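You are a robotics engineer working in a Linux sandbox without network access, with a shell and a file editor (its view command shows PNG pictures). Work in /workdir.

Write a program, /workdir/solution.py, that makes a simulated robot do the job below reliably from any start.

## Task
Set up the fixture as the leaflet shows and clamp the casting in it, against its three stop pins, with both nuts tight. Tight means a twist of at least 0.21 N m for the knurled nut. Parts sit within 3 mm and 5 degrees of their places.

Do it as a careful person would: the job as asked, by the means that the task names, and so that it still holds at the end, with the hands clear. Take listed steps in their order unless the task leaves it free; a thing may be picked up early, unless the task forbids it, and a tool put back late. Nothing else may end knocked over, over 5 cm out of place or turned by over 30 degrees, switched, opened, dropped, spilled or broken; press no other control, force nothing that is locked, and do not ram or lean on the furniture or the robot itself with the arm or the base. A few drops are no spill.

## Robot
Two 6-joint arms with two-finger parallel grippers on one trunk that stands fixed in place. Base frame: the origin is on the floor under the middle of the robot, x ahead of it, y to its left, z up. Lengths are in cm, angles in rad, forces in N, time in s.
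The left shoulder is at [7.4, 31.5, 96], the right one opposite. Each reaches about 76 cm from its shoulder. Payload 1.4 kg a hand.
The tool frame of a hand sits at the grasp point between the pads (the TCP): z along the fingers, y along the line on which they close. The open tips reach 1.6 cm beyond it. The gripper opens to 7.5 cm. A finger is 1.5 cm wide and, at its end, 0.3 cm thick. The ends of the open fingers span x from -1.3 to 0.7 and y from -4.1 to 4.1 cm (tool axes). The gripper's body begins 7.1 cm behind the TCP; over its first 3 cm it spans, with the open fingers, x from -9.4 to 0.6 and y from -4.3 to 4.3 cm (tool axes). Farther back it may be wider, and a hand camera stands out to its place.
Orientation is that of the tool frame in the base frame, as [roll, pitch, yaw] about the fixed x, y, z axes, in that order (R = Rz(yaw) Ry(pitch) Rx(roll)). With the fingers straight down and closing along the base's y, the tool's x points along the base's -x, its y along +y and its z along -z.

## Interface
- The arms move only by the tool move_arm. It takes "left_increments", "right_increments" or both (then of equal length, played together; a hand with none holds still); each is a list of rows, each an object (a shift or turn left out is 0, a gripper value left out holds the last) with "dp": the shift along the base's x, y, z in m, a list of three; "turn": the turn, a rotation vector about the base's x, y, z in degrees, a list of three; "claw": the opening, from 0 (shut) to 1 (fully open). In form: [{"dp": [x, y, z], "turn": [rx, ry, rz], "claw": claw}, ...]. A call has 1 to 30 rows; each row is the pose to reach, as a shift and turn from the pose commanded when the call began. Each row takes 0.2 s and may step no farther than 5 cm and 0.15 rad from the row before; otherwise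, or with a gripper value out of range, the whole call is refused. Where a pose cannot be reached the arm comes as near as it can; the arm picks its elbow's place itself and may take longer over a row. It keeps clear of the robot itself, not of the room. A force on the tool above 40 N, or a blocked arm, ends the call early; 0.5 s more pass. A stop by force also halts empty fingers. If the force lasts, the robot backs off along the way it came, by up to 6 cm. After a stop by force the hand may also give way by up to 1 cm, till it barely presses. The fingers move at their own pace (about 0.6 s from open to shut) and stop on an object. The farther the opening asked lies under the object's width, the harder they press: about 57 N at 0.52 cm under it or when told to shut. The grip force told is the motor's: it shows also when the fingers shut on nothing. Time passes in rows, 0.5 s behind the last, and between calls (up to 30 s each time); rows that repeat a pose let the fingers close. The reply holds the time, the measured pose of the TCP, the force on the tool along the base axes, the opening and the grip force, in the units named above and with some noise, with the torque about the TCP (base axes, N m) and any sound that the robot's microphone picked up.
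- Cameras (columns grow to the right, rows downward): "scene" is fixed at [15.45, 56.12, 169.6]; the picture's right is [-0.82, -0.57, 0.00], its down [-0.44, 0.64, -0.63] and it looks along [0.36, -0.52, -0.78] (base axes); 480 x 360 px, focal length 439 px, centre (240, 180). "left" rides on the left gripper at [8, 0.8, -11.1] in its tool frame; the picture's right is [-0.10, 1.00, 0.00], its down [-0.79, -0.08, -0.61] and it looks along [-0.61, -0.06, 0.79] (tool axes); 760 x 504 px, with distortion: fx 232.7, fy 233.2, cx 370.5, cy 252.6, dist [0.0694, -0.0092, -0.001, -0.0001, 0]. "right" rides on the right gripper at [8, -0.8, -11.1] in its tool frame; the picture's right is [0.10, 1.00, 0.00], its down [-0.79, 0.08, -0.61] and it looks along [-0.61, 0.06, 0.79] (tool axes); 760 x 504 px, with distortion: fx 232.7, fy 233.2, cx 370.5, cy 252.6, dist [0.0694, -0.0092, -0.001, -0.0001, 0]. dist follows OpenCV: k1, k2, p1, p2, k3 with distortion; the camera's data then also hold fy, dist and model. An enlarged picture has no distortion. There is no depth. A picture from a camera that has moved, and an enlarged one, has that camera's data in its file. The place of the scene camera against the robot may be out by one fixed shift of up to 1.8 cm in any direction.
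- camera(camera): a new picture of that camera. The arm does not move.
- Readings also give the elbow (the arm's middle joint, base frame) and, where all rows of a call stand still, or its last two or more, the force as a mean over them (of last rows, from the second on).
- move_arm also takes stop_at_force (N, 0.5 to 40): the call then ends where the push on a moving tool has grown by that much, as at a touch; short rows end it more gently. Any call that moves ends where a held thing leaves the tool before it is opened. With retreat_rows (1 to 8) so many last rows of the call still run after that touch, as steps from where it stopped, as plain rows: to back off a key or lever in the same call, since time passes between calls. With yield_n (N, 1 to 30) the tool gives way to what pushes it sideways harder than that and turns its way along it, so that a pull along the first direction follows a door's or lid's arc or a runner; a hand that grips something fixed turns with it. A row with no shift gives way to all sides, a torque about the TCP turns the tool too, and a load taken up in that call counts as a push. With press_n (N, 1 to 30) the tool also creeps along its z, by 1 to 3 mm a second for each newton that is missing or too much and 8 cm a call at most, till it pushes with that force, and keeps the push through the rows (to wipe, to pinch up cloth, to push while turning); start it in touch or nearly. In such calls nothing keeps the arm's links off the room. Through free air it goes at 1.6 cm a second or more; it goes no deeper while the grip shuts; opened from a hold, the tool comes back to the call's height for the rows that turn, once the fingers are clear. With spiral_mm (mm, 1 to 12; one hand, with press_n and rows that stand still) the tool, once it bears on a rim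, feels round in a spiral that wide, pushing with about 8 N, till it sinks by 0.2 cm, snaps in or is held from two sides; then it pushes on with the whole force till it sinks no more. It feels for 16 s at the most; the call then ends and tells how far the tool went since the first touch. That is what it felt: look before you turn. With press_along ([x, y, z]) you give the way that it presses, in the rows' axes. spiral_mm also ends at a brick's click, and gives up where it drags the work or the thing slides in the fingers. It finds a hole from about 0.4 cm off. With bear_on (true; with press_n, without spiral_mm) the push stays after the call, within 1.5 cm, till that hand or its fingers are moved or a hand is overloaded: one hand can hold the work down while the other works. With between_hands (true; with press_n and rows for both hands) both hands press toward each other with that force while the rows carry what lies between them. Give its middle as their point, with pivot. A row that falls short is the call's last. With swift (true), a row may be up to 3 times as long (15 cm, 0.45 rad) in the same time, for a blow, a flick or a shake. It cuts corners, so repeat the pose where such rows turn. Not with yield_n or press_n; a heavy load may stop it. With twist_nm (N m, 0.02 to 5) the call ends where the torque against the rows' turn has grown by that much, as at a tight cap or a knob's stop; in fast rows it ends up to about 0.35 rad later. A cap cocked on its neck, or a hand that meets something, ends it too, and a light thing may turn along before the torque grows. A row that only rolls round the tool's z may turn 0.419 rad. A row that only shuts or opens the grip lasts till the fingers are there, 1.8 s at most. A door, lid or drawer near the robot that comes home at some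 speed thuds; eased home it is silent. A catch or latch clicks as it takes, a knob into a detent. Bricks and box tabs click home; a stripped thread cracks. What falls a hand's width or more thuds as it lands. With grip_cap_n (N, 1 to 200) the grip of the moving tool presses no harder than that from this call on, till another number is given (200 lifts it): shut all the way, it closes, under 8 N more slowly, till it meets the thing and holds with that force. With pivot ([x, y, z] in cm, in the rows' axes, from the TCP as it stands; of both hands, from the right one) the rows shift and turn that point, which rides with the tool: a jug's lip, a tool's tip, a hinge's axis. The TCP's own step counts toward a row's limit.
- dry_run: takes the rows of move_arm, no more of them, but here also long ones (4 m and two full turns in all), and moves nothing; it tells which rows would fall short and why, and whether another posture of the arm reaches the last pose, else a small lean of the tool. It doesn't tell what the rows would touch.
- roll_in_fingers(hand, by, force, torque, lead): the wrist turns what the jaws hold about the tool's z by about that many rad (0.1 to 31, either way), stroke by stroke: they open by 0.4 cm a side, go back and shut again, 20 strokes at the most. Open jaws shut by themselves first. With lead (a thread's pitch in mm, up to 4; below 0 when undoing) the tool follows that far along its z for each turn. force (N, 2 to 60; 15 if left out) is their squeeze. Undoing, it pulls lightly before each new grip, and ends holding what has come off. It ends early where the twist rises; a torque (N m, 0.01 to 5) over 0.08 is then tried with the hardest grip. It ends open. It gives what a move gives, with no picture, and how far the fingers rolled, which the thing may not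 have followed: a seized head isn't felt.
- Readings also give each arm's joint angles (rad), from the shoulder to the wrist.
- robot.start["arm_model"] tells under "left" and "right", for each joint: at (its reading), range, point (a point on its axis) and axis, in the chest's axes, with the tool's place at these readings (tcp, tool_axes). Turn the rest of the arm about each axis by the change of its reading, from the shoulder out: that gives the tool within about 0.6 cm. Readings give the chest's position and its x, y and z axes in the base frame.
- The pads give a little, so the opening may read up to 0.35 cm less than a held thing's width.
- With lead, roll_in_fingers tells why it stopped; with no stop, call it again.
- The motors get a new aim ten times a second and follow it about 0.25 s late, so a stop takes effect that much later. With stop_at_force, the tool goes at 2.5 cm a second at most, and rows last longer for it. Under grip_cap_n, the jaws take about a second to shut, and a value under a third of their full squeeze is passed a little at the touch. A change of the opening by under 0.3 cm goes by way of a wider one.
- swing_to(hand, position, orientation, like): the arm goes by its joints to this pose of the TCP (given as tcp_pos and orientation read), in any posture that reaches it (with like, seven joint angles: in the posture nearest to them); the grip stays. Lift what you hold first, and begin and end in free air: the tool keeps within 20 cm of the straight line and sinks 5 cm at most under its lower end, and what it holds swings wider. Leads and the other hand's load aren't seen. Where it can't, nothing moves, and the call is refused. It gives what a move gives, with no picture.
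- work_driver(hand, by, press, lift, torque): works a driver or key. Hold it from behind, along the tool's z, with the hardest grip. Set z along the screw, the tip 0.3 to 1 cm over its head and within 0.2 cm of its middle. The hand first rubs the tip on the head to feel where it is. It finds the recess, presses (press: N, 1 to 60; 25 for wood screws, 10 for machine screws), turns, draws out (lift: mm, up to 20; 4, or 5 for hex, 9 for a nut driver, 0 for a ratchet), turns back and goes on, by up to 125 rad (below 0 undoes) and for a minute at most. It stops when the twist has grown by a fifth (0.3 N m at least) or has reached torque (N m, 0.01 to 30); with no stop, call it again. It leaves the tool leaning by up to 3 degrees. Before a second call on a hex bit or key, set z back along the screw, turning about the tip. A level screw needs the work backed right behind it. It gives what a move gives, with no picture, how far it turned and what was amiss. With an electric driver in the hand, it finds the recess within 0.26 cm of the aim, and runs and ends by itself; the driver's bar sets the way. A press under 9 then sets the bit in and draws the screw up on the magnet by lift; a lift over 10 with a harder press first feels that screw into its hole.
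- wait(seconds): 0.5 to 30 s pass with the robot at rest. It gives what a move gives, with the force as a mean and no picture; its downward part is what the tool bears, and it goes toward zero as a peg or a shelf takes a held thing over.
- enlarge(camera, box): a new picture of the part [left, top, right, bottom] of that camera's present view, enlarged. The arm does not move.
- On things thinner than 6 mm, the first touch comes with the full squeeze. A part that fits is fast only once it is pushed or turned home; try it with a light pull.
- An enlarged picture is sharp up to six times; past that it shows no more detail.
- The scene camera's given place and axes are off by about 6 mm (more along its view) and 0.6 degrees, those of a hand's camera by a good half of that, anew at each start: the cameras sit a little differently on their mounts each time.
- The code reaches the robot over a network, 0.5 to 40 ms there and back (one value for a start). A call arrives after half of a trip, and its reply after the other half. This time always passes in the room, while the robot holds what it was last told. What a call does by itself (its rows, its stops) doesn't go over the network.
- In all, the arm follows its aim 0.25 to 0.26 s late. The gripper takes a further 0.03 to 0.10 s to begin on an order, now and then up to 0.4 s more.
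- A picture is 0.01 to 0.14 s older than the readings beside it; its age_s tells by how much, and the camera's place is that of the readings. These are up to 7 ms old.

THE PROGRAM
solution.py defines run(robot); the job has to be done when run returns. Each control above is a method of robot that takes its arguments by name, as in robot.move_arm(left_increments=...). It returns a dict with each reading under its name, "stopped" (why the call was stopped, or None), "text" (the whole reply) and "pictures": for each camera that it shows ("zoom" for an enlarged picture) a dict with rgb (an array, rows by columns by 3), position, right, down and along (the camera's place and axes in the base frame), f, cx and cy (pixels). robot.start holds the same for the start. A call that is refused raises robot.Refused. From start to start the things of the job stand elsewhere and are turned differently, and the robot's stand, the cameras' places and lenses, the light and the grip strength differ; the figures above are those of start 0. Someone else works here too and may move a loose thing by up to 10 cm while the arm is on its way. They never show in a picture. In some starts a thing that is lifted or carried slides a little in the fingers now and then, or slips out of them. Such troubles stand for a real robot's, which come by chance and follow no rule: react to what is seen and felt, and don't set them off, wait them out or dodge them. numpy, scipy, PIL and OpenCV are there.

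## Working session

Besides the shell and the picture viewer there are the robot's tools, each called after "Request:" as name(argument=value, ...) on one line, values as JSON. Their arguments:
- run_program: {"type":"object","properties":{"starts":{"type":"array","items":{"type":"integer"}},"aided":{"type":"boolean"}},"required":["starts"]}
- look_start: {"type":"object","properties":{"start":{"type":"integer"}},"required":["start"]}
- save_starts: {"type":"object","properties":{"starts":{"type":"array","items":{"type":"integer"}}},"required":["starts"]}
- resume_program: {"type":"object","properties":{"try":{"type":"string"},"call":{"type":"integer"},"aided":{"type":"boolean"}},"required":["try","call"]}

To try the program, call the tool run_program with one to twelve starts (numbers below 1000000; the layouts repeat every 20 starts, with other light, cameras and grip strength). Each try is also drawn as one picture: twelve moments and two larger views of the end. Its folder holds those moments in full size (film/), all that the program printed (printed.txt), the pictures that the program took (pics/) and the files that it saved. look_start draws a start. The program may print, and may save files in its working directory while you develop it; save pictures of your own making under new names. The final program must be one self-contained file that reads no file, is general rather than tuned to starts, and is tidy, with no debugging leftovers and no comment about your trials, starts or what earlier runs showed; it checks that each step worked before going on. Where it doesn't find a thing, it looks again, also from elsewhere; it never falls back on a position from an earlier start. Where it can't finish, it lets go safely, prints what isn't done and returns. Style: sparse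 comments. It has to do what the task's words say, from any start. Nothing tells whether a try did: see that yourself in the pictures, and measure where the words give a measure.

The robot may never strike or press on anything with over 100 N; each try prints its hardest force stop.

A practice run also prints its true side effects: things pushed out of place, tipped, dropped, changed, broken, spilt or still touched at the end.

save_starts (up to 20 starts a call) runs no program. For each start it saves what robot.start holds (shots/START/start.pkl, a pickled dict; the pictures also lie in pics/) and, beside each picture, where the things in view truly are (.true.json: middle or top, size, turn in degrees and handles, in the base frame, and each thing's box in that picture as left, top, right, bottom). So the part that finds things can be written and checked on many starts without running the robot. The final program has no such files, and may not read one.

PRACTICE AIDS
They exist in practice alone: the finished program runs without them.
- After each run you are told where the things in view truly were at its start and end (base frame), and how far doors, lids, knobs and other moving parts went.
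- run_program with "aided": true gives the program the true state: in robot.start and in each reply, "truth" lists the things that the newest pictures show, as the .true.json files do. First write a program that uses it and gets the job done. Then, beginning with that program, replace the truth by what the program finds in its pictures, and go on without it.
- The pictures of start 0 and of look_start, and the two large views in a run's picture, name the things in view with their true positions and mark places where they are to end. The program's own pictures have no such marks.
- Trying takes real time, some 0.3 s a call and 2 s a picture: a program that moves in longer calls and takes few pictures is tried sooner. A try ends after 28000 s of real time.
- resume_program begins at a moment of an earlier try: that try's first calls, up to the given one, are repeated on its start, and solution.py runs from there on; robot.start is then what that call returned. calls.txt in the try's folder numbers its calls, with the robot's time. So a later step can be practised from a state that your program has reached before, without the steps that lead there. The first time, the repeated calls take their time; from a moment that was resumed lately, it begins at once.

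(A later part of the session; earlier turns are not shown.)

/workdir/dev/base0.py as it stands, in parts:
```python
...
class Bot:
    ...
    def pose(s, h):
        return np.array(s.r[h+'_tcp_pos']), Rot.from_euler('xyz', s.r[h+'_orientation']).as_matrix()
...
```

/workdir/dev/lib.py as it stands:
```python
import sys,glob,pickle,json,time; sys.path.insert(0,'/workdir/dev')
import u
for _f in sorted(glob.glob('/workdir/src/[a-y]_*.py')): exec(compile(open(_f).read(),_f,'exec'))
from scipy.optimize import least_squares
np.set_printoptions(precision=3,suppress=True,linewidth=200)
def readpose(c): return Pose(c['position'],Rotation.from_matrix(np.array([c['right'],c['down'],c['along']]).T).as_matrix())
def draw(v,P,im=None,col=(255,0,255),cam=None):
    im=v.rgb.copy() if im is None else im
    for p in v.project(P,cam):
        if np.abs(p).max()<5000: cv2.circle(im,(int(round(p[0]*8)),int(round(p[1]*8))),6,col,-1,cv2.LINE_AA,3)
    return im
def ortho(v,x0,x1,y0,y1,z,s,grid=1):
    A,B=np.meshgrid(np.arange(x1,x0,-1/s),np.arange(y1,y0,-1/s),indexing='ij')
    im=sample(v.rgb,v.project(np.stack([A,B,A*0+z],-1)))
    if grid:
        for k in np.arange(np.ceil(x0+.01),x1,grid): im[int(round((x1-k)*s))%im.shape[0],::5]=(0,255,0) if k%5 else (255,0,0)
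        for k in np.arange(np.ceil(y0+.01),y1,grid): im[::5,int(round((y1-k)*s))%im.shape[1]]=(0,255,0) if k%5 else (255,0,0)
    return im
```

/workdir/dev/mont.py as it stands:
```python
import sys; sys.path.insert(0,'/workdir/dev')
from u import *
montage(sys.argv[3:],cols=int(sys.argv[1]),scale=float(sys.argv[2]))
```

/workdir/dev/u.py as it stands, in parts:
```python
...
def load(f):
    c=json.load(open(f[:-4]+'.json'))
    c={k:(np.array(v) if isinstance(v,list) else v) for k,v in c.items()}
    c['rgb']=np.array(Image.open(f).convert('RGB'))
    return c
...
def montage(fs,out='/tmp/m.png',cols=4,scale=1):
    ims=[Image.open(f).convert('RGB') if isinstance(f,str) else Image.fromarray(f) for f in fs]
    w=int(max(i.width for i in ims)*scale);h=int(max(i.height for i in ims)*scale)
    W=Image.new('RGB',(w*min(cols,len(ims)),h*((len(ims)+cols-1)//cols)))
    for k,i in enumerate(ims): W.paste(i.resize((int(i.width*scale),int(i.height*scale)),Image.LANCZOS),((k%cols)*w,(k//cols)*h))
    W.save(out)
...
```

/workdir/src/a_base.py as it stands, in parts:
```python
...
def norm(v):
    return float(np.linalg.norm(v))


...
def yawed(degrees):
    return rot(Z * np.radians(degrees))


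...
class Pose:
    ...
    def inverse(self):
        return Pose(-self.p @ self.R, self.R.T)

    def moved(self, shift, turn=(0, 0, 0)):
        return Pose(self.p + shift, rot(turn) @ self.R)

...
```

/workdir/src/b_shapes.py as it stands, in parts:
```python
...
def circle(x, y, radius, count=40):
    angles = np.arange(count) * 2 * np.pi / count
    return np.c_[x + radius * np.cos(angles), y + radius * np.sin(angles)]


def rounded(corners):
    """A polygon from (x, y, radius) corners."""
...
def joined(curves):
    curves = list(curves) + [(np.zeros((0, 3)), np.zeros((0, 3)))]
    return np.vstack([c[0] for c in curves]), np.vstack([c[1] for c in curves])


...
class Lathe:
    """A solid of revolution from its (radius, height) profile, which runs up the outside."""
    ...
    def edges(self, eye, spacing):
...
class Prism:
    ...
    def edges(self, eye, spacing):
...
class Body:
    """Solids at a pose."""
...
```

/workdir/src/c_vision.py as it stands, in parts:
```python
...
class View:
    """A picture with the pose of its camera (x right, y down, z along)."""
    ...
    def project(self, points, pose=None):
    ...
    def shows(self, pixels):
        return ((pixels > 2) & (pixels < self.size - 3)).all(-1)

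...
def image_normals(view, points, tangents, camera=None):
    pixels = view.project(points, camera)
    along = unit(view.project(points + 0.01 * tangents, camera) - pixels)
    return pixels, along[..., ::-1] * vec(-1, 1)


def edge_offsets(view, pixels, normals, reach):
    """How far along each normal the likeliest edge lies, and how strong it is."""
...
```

```bash
cd /workdir; ls runs/005_start0/pics | grep png | tr '\n' ' '; cat dev/ba.py dev/fing.py; ls runs/005_start0; python -c "
import json;print(json.dumps(json.load(open('shots/0/pics/000_scene.true.json')))[:3500])"
```

```text
000_left.png 000_right.png 000_scene.png 004_left.png 005_zoom.png 006_zoom.png 008_left.png 009_zoom.png 010_zoom.png 012_left.png 013_zoom.png 014_zoom.png 016_left.png 017_zoom.png 018_zoom.png 021_left.png 022_zoom.png 023_zoom.png 025_left.png 026_zoom.png 027_zoom.png 029_left.png 030_zoom.png 031_zoom.png 033_left.png 034_zoom.png 035_zoom.png 038_zoom.png 041_right.png 042_zoom.png 045_right.png 046_zoom.png 049_right.png 050_zoom.png 052_right.png 053_zoom.png 056_right.png 057_zoom.png import sys; sys.path.insert(0,'/workdir/dev')
from u import *
from scipy.spatial.transform import Rotation as Rot
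from scipy.optimize import least_squares
from scipy.ndimage import map_coordinates
np.set_printoptions(precision=2,suppress=True,linewidth=200)
RINGS=np.array([(61.8,4.6),(42.2,4.6),(55.9,4.6),(48.1,4.6),(52,-4.8),(57.8,8.3),(57.8,-4.4),(50,-8.1)]);COL='rryyywww'
def norm(c,uv):
    uv=np.asarray(uv,float)
    if 'dist' in c:
        K=np.array([[c['f'],0,c['cx']],[0,c['fy'],c['cy']],[0,0,1]])
        xy=cv2.undistortPointsIter(uv.reshape(-1,1,2),K,np.array(c['dist']),None,None,(3,20,1e-9))[:,0]
    else: xy=(uv-[c['cx'],c['cy']])/[c['f'],c.get('fy',c['f'])]
    return np.c_[xy,np.ones(len(xy))]
def rings(c):
    g=c['rgb'].max(2).astype(np.float32);out=[]
    m=(cv2.GaussianBlur(g,(0,0),.6)>135).astype(np.uint8)
    cs,h=cv2.findContours(m,cv2.RETR_CCOMP,cv2.CHAIN_APPROX_NONE)
    for k,o in enumerate(cs):
        if h[0][k][3]>=0 or h[0][k][2]<0 or len(o)<25: continue
        o=o[:,0].astype(np.float32);e=cv2.fitEllipse(o);a=np.radians(e[2]);R=np.array([[np.cos(a),-np.sin(a)],[np.sin(a),np.cos(a)]]);ax=np.array(e[1])/2
        q=(o-e[0])@R/ax
        if np.abs(np.linalg.norm(q,axis=1)-1).max()*ax.min()>1.2 or cv2.contourArea(cs[h[0][k][2]])<.25*cv2.contourArea(o): continue
        t=np.linspace(0,6.283,48,endpoint=False);d=(np.c_[np.cos(t),np.sin(t)]*(ax+.5))@R.T
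        s=np.linspace(.5,1.3,161);P=e[0]+d[:,None]*s[None,:,None]
        pr=map_coordinates(g,[P[...,1],P[...,0]],order=3,mode='nearest');gr=np.gradient(pr,axis=1)
        def cen(w): w=np.clip(w-.4*w.max(1,keepdims=True),0,None); return (w*s).sum(1)/w.sum(1)
        O=e[0]+d*cen(-gr)[:,None];I=e[0]+d*cen(gr)[:,None];M=((O+I)/2).round().astype(int)
        r,gg,b=np.median(c['rgb'][M[:,1].clip(0,g.shape[0]-1),M[:,0].clip(0,g.shape[1]-1)],0)
        out.append(('r' if gg<.6*r else 'y' if b<.7*r else 'w',norm(c,O),norm(c,I)))
    return out
def camR(c): return Rot.from_matrix(np.array([c['right'],c['down'],c['along']]).T).as_matrix()
def back(p,R,n,z=76): d=n@R.T; return (p+d*((z-p[2])/d[:,2:]))[:,:2]
def match(c):
    rs=rings(c)
    if len(rs)<3: return None
    R=camR(c);D=np.array([R@r[1].mean(0) for r in rs]);D/=np.linalg.norm(D,axis=1)[:,None]
    M=np.c_[RINGS,np.full(8,76)]-c['position'];M/=np.linalg.norm(M,axis=1)[:,None]
    pen=np.array([[0 if r[0]==k else 9 for k in COL] for r in rs]);best=None
    for i in range(len(rs)):
        for j in range(8):
            if pen[i,j] or D[i]@M[j]<.97: continue
            E=np.linalg.norm((D+M[j]-D[i])[:,None]-M[None],axis=2)+pen
            s=np.minimum(E.min(1),.12).sum()
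            if best is None or s<best[0]: best=(s,[(k,E[k].argmin()) for k in range(len(rs)) if E[k].min()<.12])
    return [(j,rs[i][1],rs[i][2]) for i,j in best[1]] if best and len(best[1])>=3 else None
if __name__=='__main__':
    C=[]
    for f in sorted(glob.glob('runs/005_start0/pics/*.png')+glob.glob('runs/003_start0/pics/*.png')):
        c=load(f)
        if c['position'][2]>130: continue
        m=match(c)
        if m and len(m)>=4: C.append((f,c,m))
    def res(x,pr=False):
        G=x[:16].reshape(8,2);out=[10*(G.mean(0)-RINGS.mean(0)),[10*(G[0,1]-G[1,1]),10*(G[0,0]-G[1,0]-19.6)]]
        for k,(f,c,m) in enumerate(C):
            y=x[18+6*k:24+6*k];p=c['position']+y[:3];R=Rot.from_rotvec(y[3:]).as_matrix()@camR(c);rr=[]
            for j,O,I in m:
                w=c['f']/np.linalg.norm(np.r_[G[j],76]-p)*.7
                rr+=[w*(np.linalg.norm(back(p,R,O)-G[j],axis=1)-x[16]),w*(np.linalg.norm(back(p,R,I)-G[j],axis=1)-x[17])]
            out+=rr
            if pr: print(f[5:8],f[-14:],len(m),c['position'],y[:3],np.degrees(y[3:]),'rms %.2f'%np.concatenate(rr).std())
        return np.concatenate(out)
    x=np.r_[RINGS.ravel(),1.25,.9,np.zeros(6*len(C))]
    x=least_squares(res,x,loss='soft_l1',max_nfev=40).x
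    res(x,True);print((x[:16].reshape(8,2)-[52,0]).round(3).tolist(),x[16:18])
import sys; sys.path.insert(0,'/workdir/dev')
import u
exec(open('src/a_base.py').read());exec(open('src/c_vision.py').read())
from scipy.optimize import least_squares
import pickle,glob
np.set_printoptions(precision=3,suppress=True,linewidth=200)
def mount(h):
    s=1 if h=='left' else -1
    return Pose((8,.8*s,-11.1),Rotation.from_matrix(np.array([[-.0977*s,.9952,0],[-.7865,-.0773*s,-.6128],[-.6099,-.0598*s,.7902]]).T).as_matrix())
def curves(S,w,n=(8,22,4,18,22)):
    # S: apex inner, far corner, far edge end, apex outer, kink, outer end
    a,fc,fe,ao,k,oe=S.reshape(6,3)
    P=[];T=[]
    for s in (1,-1):
        for (A,B),m in zip(((a,fc),(fc,fe),(a,ao),(ao,k),(k,oe)),n):
            t=np.linspace(.15,.85,m)[:,None];f=vec(1,s,1)
            P.append((A+(B-A)*t+vec(0,w,0))*f);T.append(np.tile(unit(B-A)*f,(m,1)))
    return np.vstack(P),np.vstack(T)
S0=np.array([(.45,0,1.62),(-.6,0,1.6),(-3.4,.12,-1.6),(.5,.25,1.65),(.53,.743,-1.14),(.55,1.87,-3.75)])
if __name__=='__main__':
    fs=sorted(glob.glob('runs/007_start0/pics/*.png'))
    pics=[('left',fs[3],3.75),('left',fs[5],1.875),('left',fs[6],.75),('right',fs[7],3.75),('right',fs[9],1.875),('right',fs[10],.75)]
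    V=[View(u.load(f),mount(h)) for h,f,w in pics]
    free=np.ones((6,3));free[:1,1]=0;free[2,2]=free[5,2]=0
    def unpack(x): return (S0+x[:18].reshape(6,3)*free),{h:mount(h).moved(x[18+6*i:21+6*i],x[21+6*i:24+6*i]) for i,h in enumerate(('left','right'))}
    x=np.zeros(36);sig=np.r_[np.full(18,.15),[.2]*3,[.004]*3,[.2]*3,[.004]*3,[.01]*6]
    for reach in (30,20,12,8,4,3):
        S,M=unpack(x);D=[]
        for i,(v,(h,f,w)) in enumerate(zip(V,pics)):
            px,n=image_normals(v,*curves(S,w+x[30+i]),M[h]);o,s=edge_offsets(v,px,n,reach);k=v.shows(px)&(s>.03);D.append((px+n*o[:,None],n,k))
        def res(x):
            S,M=unpack(x)
            return np.concatenate([(((v.project(curves(S,w+x[30+i])[0],M[h])-d[0])*d[1]).sum(1))[d[2]] for i,(v,(h,f,w),d) in enumerate(zip(V,pics,D))]+[x/sig*.5])
        x=least_squares(res,x,loss='cauchy',f_scale=reach/4,x_scale=sig).x
        print(reach,np.median(np.abs(res(x))))
    S,M=unpack(x);print(S,x[18:])
    ims=[]
    for i,(v,(h,f,w)) in enumerate(zip(V,pics)):
        im=v.rgb.copy()
        for p in v.project(curves(S,w)[0],M[h]): cv2.circle(im,(int(round(p[0])),int(round(p[1]))),1,(255,0,0),-1)
        ims.append(im)
    u.montage([ims[k][30:330,c:c+130] for k,c in ((0,100),(0,510),(3,110),(3,530),(4,230),(4,440))],cols=6,scale=2.3)
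    out=[]
    for i in range(20):
        s=pickle.load(open(f'shots/{i}/start.pkl','rb'))
        for h in ('left','right'):
            v=View(s['pictures'][h],mount(h));P,T=curves(S,3.75)
            F=fit_edges(v,lambda y,fr:(P,T,mount(h).moved(y[:3],y[3:]),None),[.2]*3+[.004]*3,(10,7,5,3,2,1.5))
            tip=vec(0,0,1);m=mount(h).moved(F.values[:3],F.values[3:])
            out.append(np.r_[mount(h)(m.inverse()(tip))-tip,F.support])
    out=np.array(out);g=out[:,3]>.6;print(g.sum(),out[g].mean(0),out[g].std(0),out[:,3])
calls.txt
film
film.png
log.pkl
pics
printed.txt
solution.py
{"time_s": 0.0, "things": [{"name": "rest pad", "centre": [53.3, 31.7, 76.0], "size": [1.8, 1.8, 2.8], "yaw": -90.0, "tilt": 0, "foot_top_z": [74.6, 77.4], "box": [154, 299, 163, 309]}, {"name": "rest pad", "centre": [53.3, 22.7, 76.0], "size": [1.8, 1.8, 2.8], "yaw": -90.0, "tilt": 0, "foot_top_z": [74.6, 77.4], "box": [180, 269, 189, 278]}, {"name": "rest pad", "centre": [58.7, 27.2, 76.0], "size": [1.8, 1.8, 2.8], "yaw": -90.0, "tilt": 0, "foot_top_z": [74.6, 77.4], "box": [149, 271, 158, 281]}, {"name": "stop pin", "centre": [58.7, 31.7, 77.3], "size": [1.4, 1.4, 5.4], "yaw": -90.0, "tilt": 0, "foot_top_z": [74.6, 80.0], "box": [135, 282, 144, 295]}, {"name": "stop pin", "centre": [58.8, 18.3, 77.3], "size": [1.4, 1.4, 5.4], "yaw": -90.0, "tilt": 0, "foot_top_z": [74.6, 80.0], "box": [174, 239, 182, 252]}, {"name": "stop pin", "centre": [53.3, 18.3, 77.3], "size": [1.4, 1.4, 5.4], "yaw": -90.0, "tilt": 0, "foot_top_z": [74.6, 80.0], "box": [193, 251, 200, 264]}, {"name": "heel post", "centre": [53.3, 27.2, 77.1], "size": [1.8, 1.8, 5.0], "yaw": -90.0, "tilt": 0, "foot_top_z": [74.6, 79.6], "box": [167, 280, 176, 293]}, {"name": "heel post", "centre": [58.7, 22.8, 77.1], "size": [1.8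, 1.8, 5.0], "yaw": -90.0, "tilt": 0, "foot_top_z": [74.6, 79.6], "box": [161, 254, 171, 266]}, {"name": "master casting", "centre": [46.4, -25.6, 76.3], "size": [17.0, 10.0, 4.6], "yaw": -85.0, "tilt": 0, "foot_top_z": [74.0, 78.6], "handles": [[46.8, -30.5, 77.4]], "box": [283, 150, 316, 182]}, {"name": "strap clamp", "centre": [56.1, -38.3, 76.2], "size": [2.2, 7.7, 1.2], "yaw": -96.0, "tilt": 0, "foot_top_z": [75.6, 76.8], "box": [292, 113, 301, 122]}, {"name": "thick washer", "centre": [53.4, 39.5, 76.1], "size": [2.3, 2.3, 0.6], "yaw": -90.0, "tilt": 0, "foot_top_z": [75.8, 76.4], "box": [129, 327, 140, 339]}, {"name": "strap clamp", "centre": [55.5, -43.6, 76.2], "size": [2.2, 7.7, 1.2], "yaw": -93.0, "tilt": 0, "foot_top_z": [75.6, 76.8], "box": [302, 105, 316, 112]}, {"name": "thick washer", "centre": [58.6, 39.5, 76.1], "size": [2.3, 2.3, 0.6], "yaw": -90.0, "tilt": 0, "foot_top_z": [75.8, 76.4], "box": [111, 314, 122, 325]}, {"name": "knurled nut", "centre": [44.8, 31.2, 74.9], "size": [3.0, 3.0, 1.8], "yaw": -106.0, "tilt": 0, "foot_top_z": [74.0, 75.8], "box": [183, 318, 197, 334]}, {"name": "knurled nut", "centre": [40.6, 16.6, 74.9], "size": [3.0, 3.0, 1.8], "yaw": -86.0, "tilt": 0, "foot_top_z": [74.0, 75.8], "box": [238, 278, 251, 293]}]}
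```

View /workdir/start0/pics/000_scene.png

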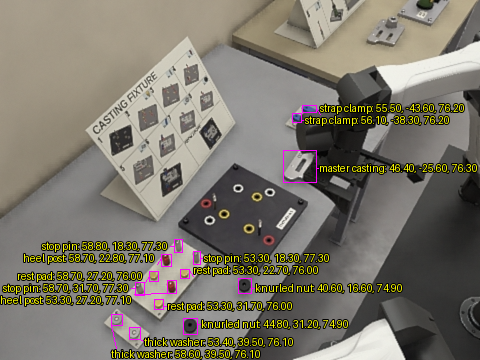

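View /workdir/runs/005_start0/pics/030_zoom.png

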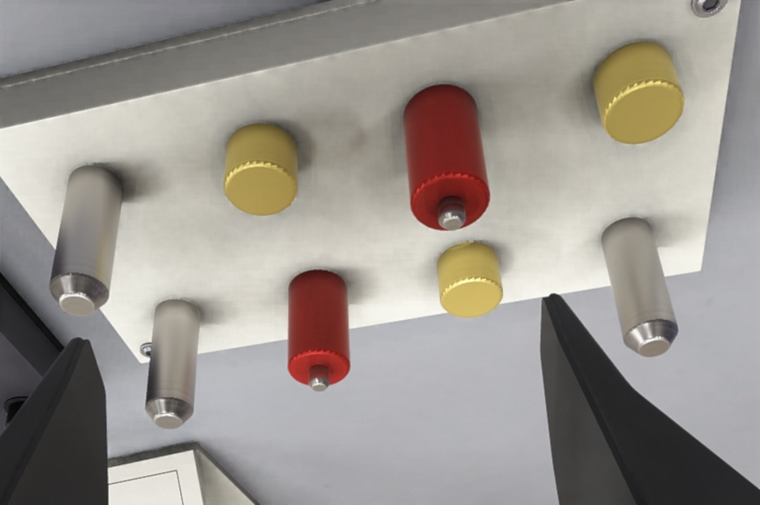

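```bash
cd /workdir; python dev/mont.py 2 1 runs/005_start0/pics/035_zoom.png runs/005_start0/pics/038_zoom.png runs/005_start0/pics/042_zoom.png runs/005_start0/pics/046_zoom.png; cat runs/005_start0/solution.py | tail -40
```

```text
    u, v = 370.5+232.7*x*s, 252.6+232.7*y*s
    w = max(63, half*232.7/d[2]); hh = w*504/760
    u = np.clip(u, w, 760-w); v = np.clip(v, hh, 504-hh)
    return b.call('enlarge', camera=h, box=[int(u-w), int(v-hh), int(u+w), int(v+hh)])
def zoom_scene(b, P, half):
    c = b.robot.start['pictures']['scene']
    d = np.array(P)-c['position']; z = d@c['along']
    u, v = c['cx']+c['f']*d@c['right']/z, c['cy']+c['f']*d@c['down']/z
    w = max(40, half*c['f']/z); hh = w*.75
    u = np.clip(u, w, 480-w); v = np.clip(v, hh, 360-hh)
    return b.call('enlarge', camera='scene', box=[int(u-w), int(v-hh), int(u+w), int(v+hh)])
import time
def run(robot):
    b = Bot(robot)
    t0=time.time()
    b.goto('right', [35,-35,92]); 
    for p,th in (([50,10,90],15),([47,5,86],5),([55,5,86],30),([58,7,85],38),([52,-2,86],30),([50,8,85],35)):
        b.goto('left', p, tool(azim('left',p),th)); b.show('left', p)
        b.call('camera', camera='left')
        zoom_at(b,'left',(52,1,76),15)
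        zoom_scene(b,np.array(p)+(-5,2,8),17)
    for p,th in (([50,25,86],20),([52,27,83],35)):
        b.goto('left', p, tool(azim('left',p),th)); b.show('left', p)
        b.call('camera', camera='left')
        zoom_at(b,'left',(56,25,77),10)
        zoom_at(b,'left',(56,39.5,76),4)
    p=[42,31,80];b.goto('left', p, tool(azim('left',p),20)); b.show('left', p)
    zoom_at(b,'left',(44.8,31.2,75),4)
    b.goto('left',[35,35,92])
    for p,th in (([46,-25,86],10),([52,-40,84],20)):
        b.goto('right', p, tool(azim('right',p),th)); b.show('right', p)
        b.call('camera', camera='right')
        zoom_at(b,'right',(46.4,-25.6,76) if p[1]>-30 else (56,-41,76),11 if p[1]>-30 else 7)
    b.goto('right', [48,-15,90], tool(20,20))
    for p,th in (([48,-8,86],15),([50,-2,86],30),([56,2,86],40)):
        b.goto('right', p, tool(azim('right',p),th)); b.show('right', p)
        b.call('camera', camera='right')
        zoom_at(b,'right',(52,1,76),15)
    print(time.time()-t0)
    b.save()
```

View /tmp/m.png

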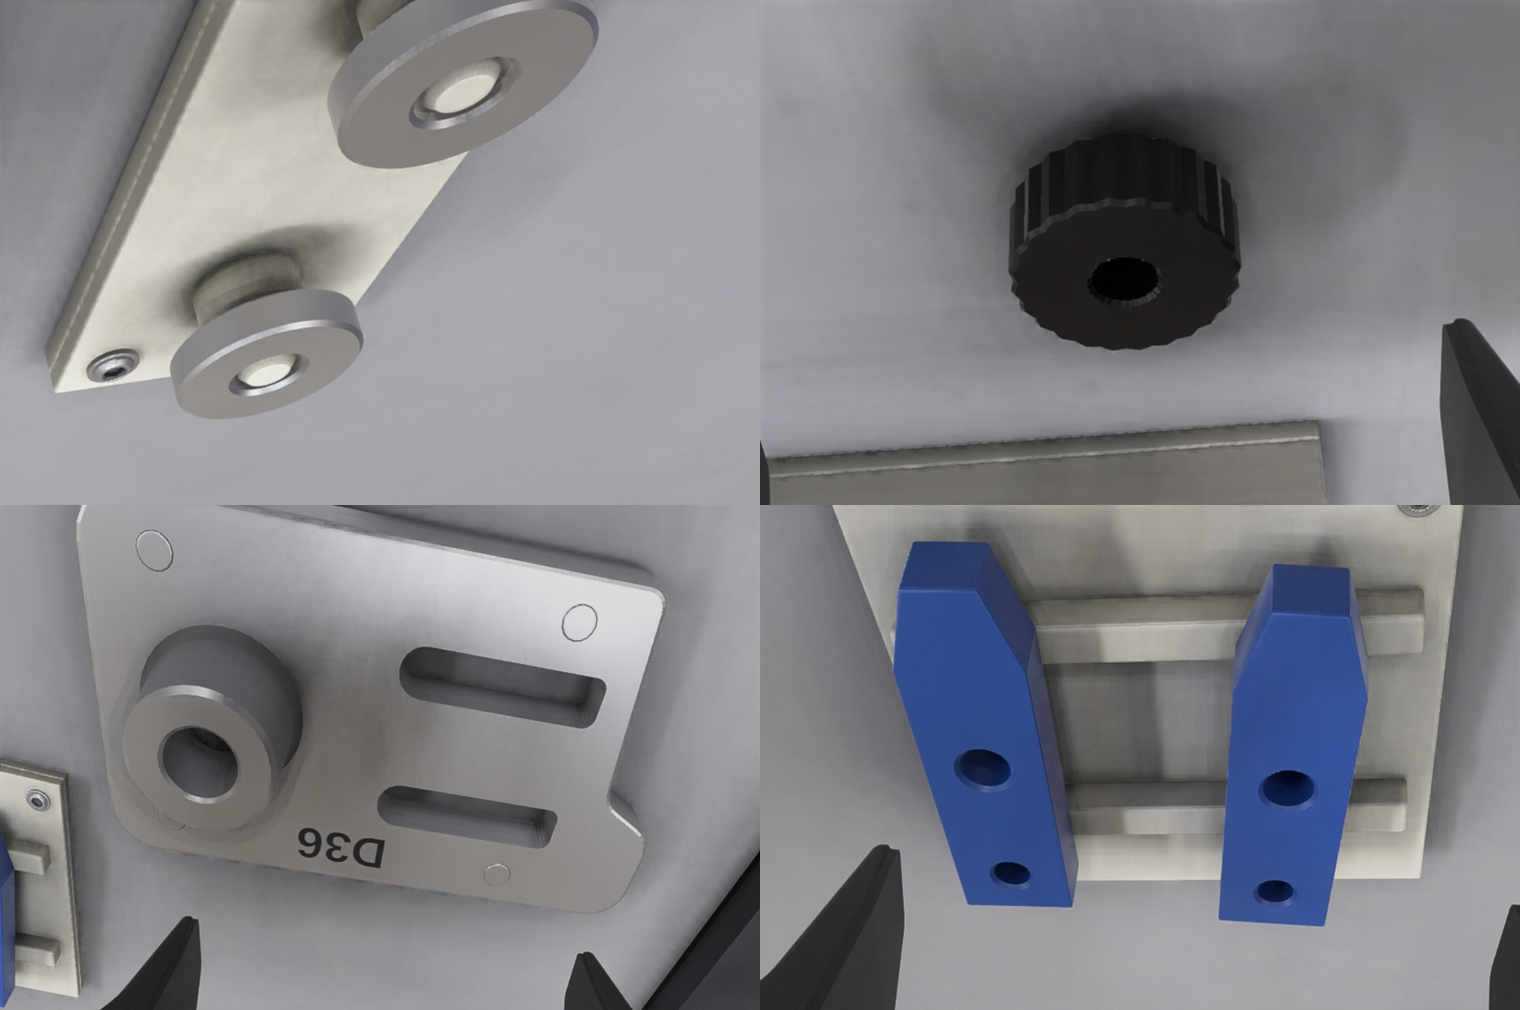

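```bash
cd /workdir; cat > dev/shape.py <<'E'
# multi-view parametric shape fit: make(params)->list of Body
def shapefit(views,make,x0,sig,reaches=(20,12,8,5,3,2),spacing=.12,csig=(1,1,1,.04,.04,.04),others=lambda i:()):
    x0=np.array(x0,float);sig=np.array(sig,float);n=len(x0);csig=np.array(csig)
    z=np.zeros(n+6*len(views));S=np.r_[sig,np.tile(csig,len(views))]
    def cam(z,i): y=z[n+6*i:n+6*i+6]*csig; return views[i].pose.moved(y[:3],y[3:])
    for reach in reaches:
        B=make(x0+z[:n]*sig);Bs=[make(x0+(z[:n]+.02*np.eye(n)[k])*sig) for k in range(n)]
        A=[];O=[];W=[]
        for i,v in enumerate(views):
            c=cam(z,i)
            for j,b in enumerate(B):
                P,T=b.edges(c.p,spacing,[o for o in B if o is not b]+list(others(i)))
                if not len(P): continue
                P,T=b.pose(P),T@b.pose.R.T
                px,nr=image_normals(v,P,T,c);k=v.shows(px)
                if k.sum()<2: continue
                P,T,px,nr=P[k],T[k],px[k],nr[k]
                o,s=edge_offsets(v,px,nr,reach);J=np.zeros((len(P),len(z)))
                def allp(b): return b.pose(joined(s.edges(b.pose.inverse()(c.p),spacing) for s in b.solids)[0])
                from scipy.spatial import cKDTree
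                for m in range(n):
                    Q=allp(Bs[m][j]);Q=Q[cKDTree(Q).query(P)[1]];d=Q-P;d-=T*(d*T).sum(1)[:,None];d[np.linalg.norm(d,axis=1)>.1*sig[m]+.004]=0
                    J[:,m]=((v.project(P+d,c)-px)*nr).sum(1)/.02
                for m in range(6):
                    z2=z.copy();z2[n+6*i+m]+=1e-3;J[:,n+6*i+m]=((v.project(P,cam(z2,i))-px)*nr).sum(1)*1e3
                A.append(J);O.append(o);W.append(np.clip((s-.004)/.02,0,1))
        A=np.vstack(A);O=np.concatenate(O);W=np.concatenate(W);d=np.zeros(len(z));no=max(reach/4,.5)
        for w in (4,2,1,1):
            ww=W/(1+((O-A@d)/(w*no))**2)**2/(3*no)**2;N=A.T@(A*ww[:,None])+np.eye(len(z));d=np.linalg.solve(N,A.T@(ww*O)-z)
        z+=d
    print('x',x0+z[:n]*sig,'\nsd',np.sqrt(np.diag(np.linalg.inv(N)))[:n]*sig,'med',np.median(np.abs(O-A@d)))
    B=make(x0+z[:n]*sig);ims=[]
    for i,v in enumerate(views):
        c=cam(z,i);print(' cam',z[n+6*i:n+6*i+3]*csig[:3],np.degrees(z[n+6*i+3:n+6*i+6]*csig[3:]));v.pose=c
        ims.append(overlay(v,B,spacing))
    return x0+z[:n]*sig,ims
def overlay(v,B,spacing=.12):
    im=v.rgb.copy()
    for b in B: draw(v,b.pose(b.edges(v.pose.p,spacing,[o for o in B if o is not b])[0]),im)
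    return im
def pnp(v,P,px):
    P=np.array(P,float);px=np.array(px,float);p0=v.pose
    r=least_squares(lambda y:np.r_[(v.project(P,p0.moved(y[:3],y[3:]))-px).ravel(),y[:3]*.5,y[3:]*20],np.zeros(6));v.pose=p0.moved(r.x[:3],r.x[3:]);print('pnp',r.x,np.abs(r.fun).max())
def V(f): c=u.load(f); return View(c,readpose(c))
E
cat > /tmp/t.py <<'E'
exec(open('dev/lib.py').read());exec(open('dev/shape.py').read())
v=V('runs/005_start0/pics/030_zoom.png')
pnp(v,[(53.3,18.25,80),(53.3,22.75,77.4),(53.3,27.25,79.6),(53.3,31.75,77.4),(58.7,18.25,80),(58.7,22.75,79.6),(58.7,27.25,77.4),(58.7,31.75,80)],[(76,303),(261,188),(452,218),(642,112),(168,421),(319,384),(471,297),(652,347)])
def make(x):
    t,pr,ph,pc,ir,ih,it,ic,sr,sh,tr,th,tt,tc,dx,dy=x
    pad=Lathe([(0,t),(pr,t),(pr,ph-pc),(pr-pc,ph),(0,ph)])
    pin=Lathe([(0,t),(ir,t),(ir,ih-ic),(it,ih),(0,ih)])
    post=Lathe([(0,t),(sr,t),(sr,sh-pc),(sr-pc,sh),(tr,sh),(tr,th-tc),(tt,th),(0,th)])
    return [Body([s],Pose((56+a*dx,25+b*dy,74),np.eye(3))) for s,a,b in((pin,-1,-1.5),(pad,-1,-.5),(post,-1,.5),(pad,-1,1.5),(pin,1,-1.5),(post,1,-.5),(pad,1,.5),(pin,1,1.5))]
x,ims=shapefit([v],make,[2.0,.9,3.4,.08,.7,6,.38,.5,.9,4.9,.3,5.6,.18,.15,2.7,4.5],[.2,.05,.002,.03,.05,.05,.1,.1,.05,.2,.05,.05,.05,.05,.03,.002],(12,8,8,5,5,3,2,2),.1)
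u.montage(ims,scale=2)
E
python /tmp/t.py
```

```text
pnp [-0.126  1.002  0.677 -0.012  0.004 -0.033] 1.924638785546506
x [2.065 0.886 3.4   0.02  0.693 6.035 0.372 0.448 0.882 4.994 0.297 5.639 0.18  0.137 2.752 4.5  ] 
sd [0.009 0.003 0.002 0.004 0.002 0.011 0.008 0.011 0.002 0.009 0.007 0.016 0.013 0.021 0.004 0.002] med 0.21847463555187935
 cam [-0.36  -0.003 -0.446] [-0.076 -1.261  0.068]
```

View /tmp/m.png

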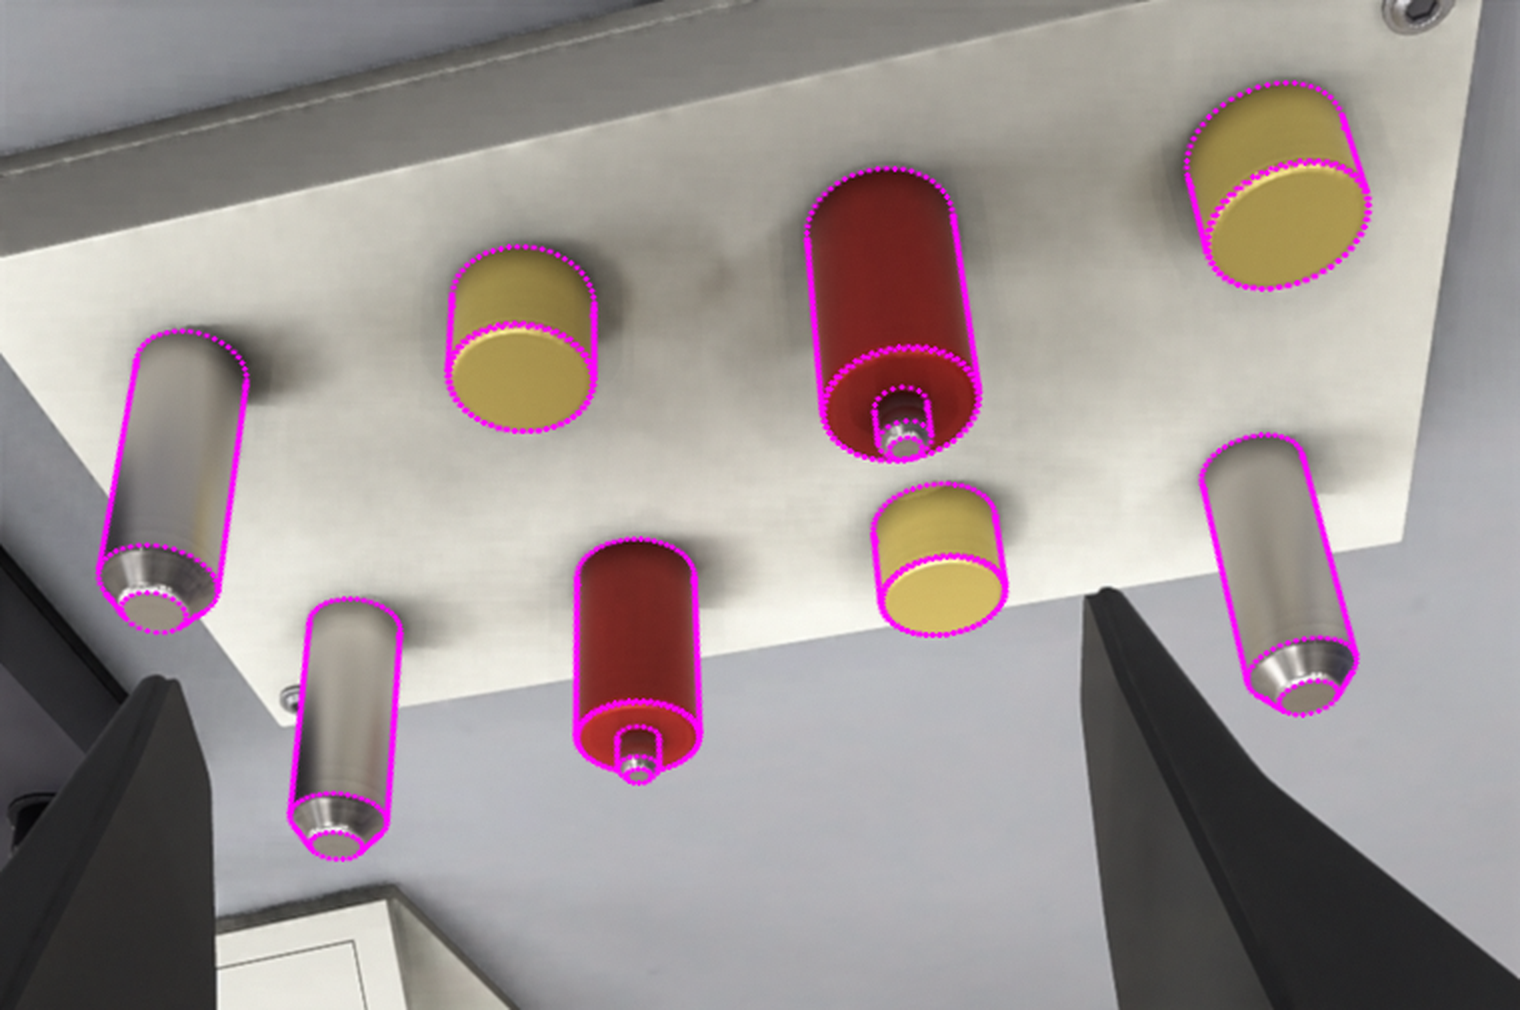

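```bash
cd /workdir; cat > /tmp/t.py <<'E'
exec(open('dev/lib.py').read());exec(open('dev/shape.py').read())
ims=[]
v=V('runs/005_start0/pics/041_right.png');v2=V('runs/005_start0/pics/042_zoom.png')
F=Pose((46.4,-25.6,74),yawed(5)).inverse()
for w in (v,v2):
    w.pose=F*w.pose
    ims.append(ortho(w,-7,7,-10,10,1.6,38))
u.montage(ims,cols=2)
E
python /tmp/t.py
```

```text
(no output)
```

View /tmp/m.png

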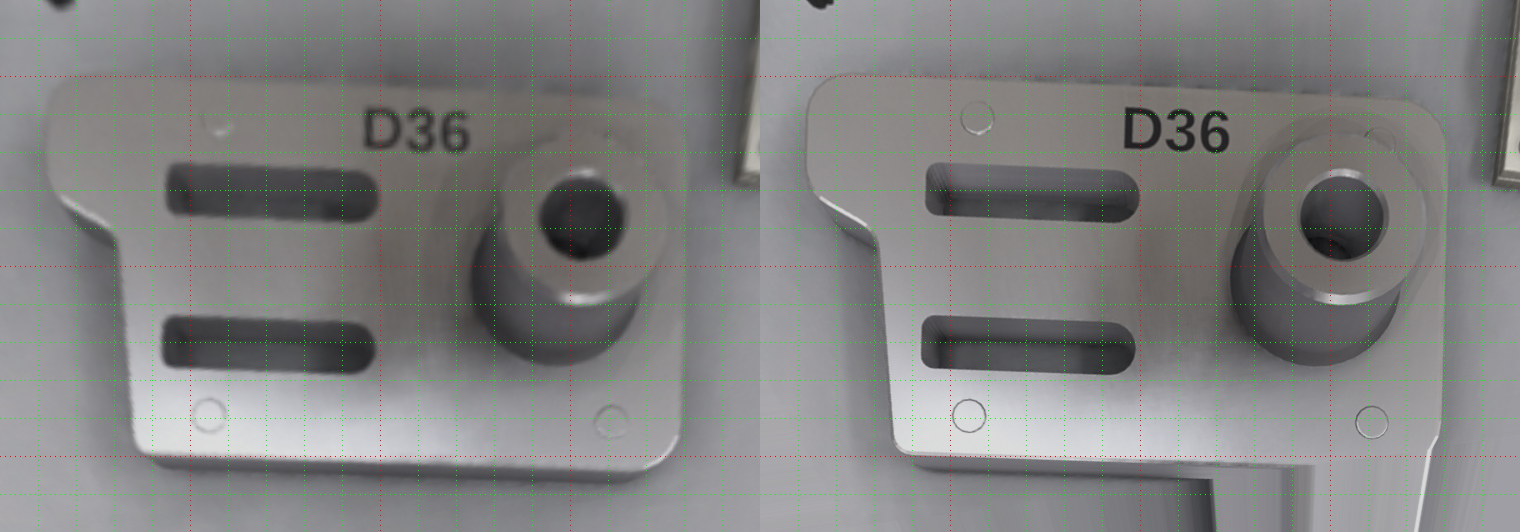

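```bash
cd /workdir; cat > /tmp/t.py <<'E'
exec(open('dev/lib.py').read());exec(open('dev/shape.py').read())
ims=[]
v=V('runs/005_start0/pics/042_zoom.png')
F=(Pose((46.4,-25.6,74),yawed(5))*Pose((-.15,.25,0),yawed(-2.3))).inverse();v.pose=F*v.pose
def make(x):
    t,r1,r2,lx,ly,sx,sy,cy,cr,so,sw,s0,s1,by,br,bt,bi,bc=x
    out=rounded([(-5,-8.5,r1),(5,-8.5,r1),(5,8.5,r2),(lx,8.5,r2),(sx,sy,0),(-5,cy,cr)])
    sl=[rounded([(a*so-sw,s0,sw*.99),(a*so+sw,s0,sw*.99),(a*so+sw,s1,.3),(a*so-sw,s1,.3)]) for a in(1,-1)]
    return [Body([Prism(out,0,t,sl),Lathe([(bi,t),(br,t),(bt,4.6),(bi+bc,4.6),(bi,4.6-bc)],(0,by))],Pose())]
x,ims=shapefit([v],make,[1.6,1.3,1.3,2.0,.7,.7,6.7,6.1,.4,2,.7,-.2,5.45,-4.9,2.2,1.85,.9,.12][:4]+[.7,.7,6.7,6.1,.4,2,.7,-.2,5.45,-4.9,2.2,1.85,.9,.12],[.1,.2,.2,.3,.01,.2,.2,.2,.1,.1,.05,.2,.2,.05,.1,.1,.1,.03],(12,12,8,8,5,5,3,2,2),.2)
v=V('runs/005_start0/pics/046_zoom.png')
F=Pose((56,-41,74)).inverse();v.pose=F*v.pose
ims.append(ortho(v,-5,5,-7,7,2.8,50))
u.montage(ims,cols=2)
E
python /tmp/t.py
```

```text
x [ 1.568  1.415  1.325  1.772  0.7    0.723  6.595  6.014  0.397  2.013  0.7   -0.222  5.406 -4.937  2.251  1.957  0.872  0.111] 
sd [0.026 0.06  0.087 0.08  0.01  0.071 0.027 0.03  0.07  0.006 0.005 0.024 0.023 0.018 0.01  0.007 0.019 0.021] med 0.3182217772887359
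 cam [-0.027  0.792  0.233] [-2.028  0.115 -0.735]
```

View /tmp/m.png

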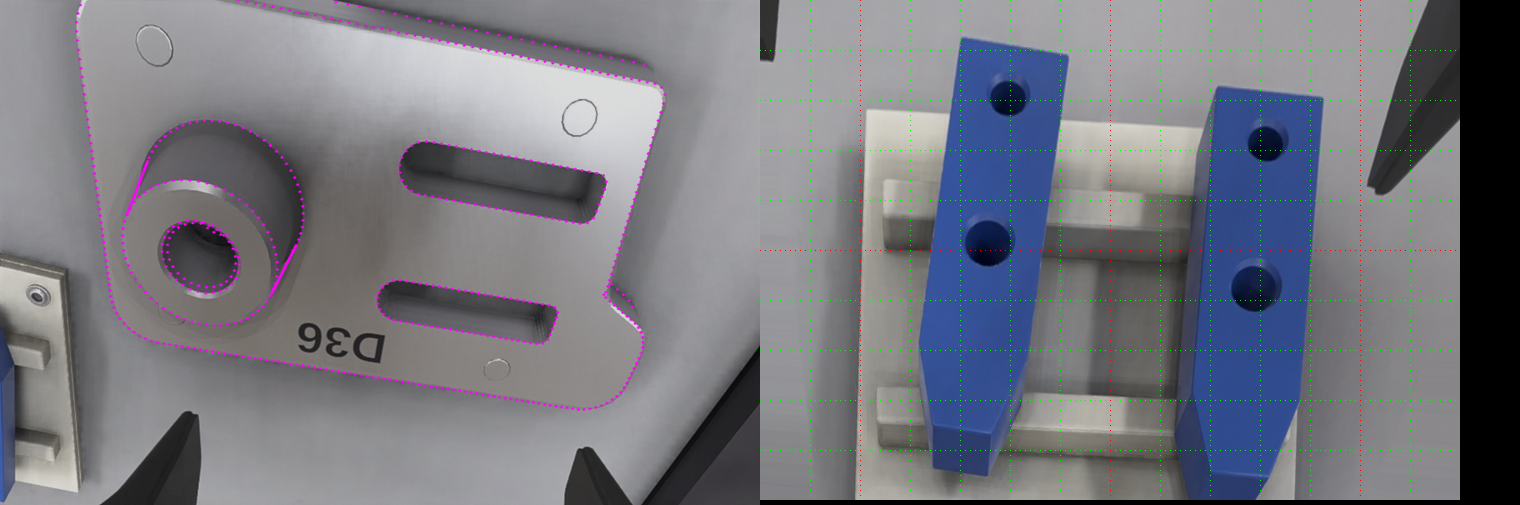

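```bash
cd /workdir; cat > /tmp/t.py <<'E'
exec(open('dev/lib.py').read());exec(open('dev/shape.py').read())
v=V('runs/005_start0/pics/046_zoom.png')
def make(x):
    L,nx,nw,h1,r1,h2,r2,a,b,c,d=x
    s=Prism([(L,-1.1),(L,1.1),(nx,1.1),(-L,nw),(-L,-nw),(nx,-1.1)],0,1.2,[circle(h1,0,r1),circle(h2,0,r2)])
    return [Body([s],Pose((56.1,-38.3,75.6),yawed(-6+a))),Body([s],Pose((55.5+b,-43.6+c,75.6),yawed(-3+d)))]
v.pose=v.pose.moved((-.1,.1,0),(0,0,0))
B=make([3.85,-2.1,.6,0,.52,2.8,.45,0,0,0,0])
pnp(v,list(B[0].pose([(3.85,1.1,1.2),(3.85,-1.1,1.2),(-3.85,.6,1.2),(-3.85,-.6,0)]))+list(B[1].pose([(3.85,1.1,1.2),(3.85,-1.1,1.2),(-3.85,-.6,0)])),[(566,420),(459,414),(591,109),(514,59),(312,401),(208,398),(154,36)])
x,ims=shapefit([v],make,[3.85,-2.1,.6,0,.52,2.8,.45,0,0,0,0],[.005,.1,.05,.1,.03,.1,.03,1,.1,.1,1],(12,12,8,8,5,5,3,2,2),.12)
v=V('runs/005_start0/pics/038_zoom.png')
def make(x):
    r,z0,bi=x
    return [Body([Lathe([(bi,z0),(r,z0),(r,1.8),(bi,1.8)])],Pose((44.8,31.2,74)))]
pnp(v,[(44.8,31.2,75.8)],[(365,281)])
ims+=shapefit([v],make,[1.5,.4,.47],[.005,.2,.05],(20,12,8,8,5,5,3,2,2),.12,csig=(.5,.5,.5,.01,.01,.01))[1]
v=V('runs/005_start0/pics/035_zoom.png')
def make(x):
    r,z0,bi,pr,pz=x
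    return [Body([Lathe([(bi,z0),(r,z0),(r,2.4),(bi,2.4)]),Lathe([(0,pz),(pr,pz),(pr,z0),(0,z0)])],Pose((a,39.5,74))) for a in(53.4,58.6)]
pnp(v,[(53.4,39.5,76.4),(58.6,39.5,76.4)],[(466,92),(267,374)])
ims+=shapefit([v],make,[1.15,1.8,.47,.7,.6],[.005,.02,.05,.1,.2],(20,12,8,8,5,5,3,2,2),.12,csig=(.5,.5,.5,.02,.02,.02))[1]
u.montage(ims,cols=2)
E
python /tmp/t.py
```

```text
pnp [-0.047 -0.097 -0.384 -0.018 -0.012  0.032] 3.441408170465877
x [ 3.85  -2.248  0.601 -0.099  0.462  2.898  0.438 -0.285 -0.018 -0.138  0.389] 
sd [0.005 0.024 0.004 0.011 0.007 0.013 0.008 0.565 0.055 0.012 0.566] med 0.20201878289408853
 cam [0.115 0.168 0.665] [-0.363  1.483 -0.203]
pnp [ 0.099  0.234  0.104  0.002 -0.002  0.002] 0.11706767071685988
x [1.499 0.432 0.431] 
sd [0.005 0.019 0.007] med 1.032364139473974
 cam [-0.463  0.002  0.284] [ 0.076 -0.386 -0.004]
pnp [-0.547  0.266  0.724  0.007  0.001 -0.014] 0.3621539730157544
x [1.154 1.804 0.438 0.664 0.819] 
sd [0.004 0.012 0.007 0.005 0.014] med 0.3795027981157195
 cam [-0.029  0.653 -0.247] [-0.744 -0.697 -1.026]
```

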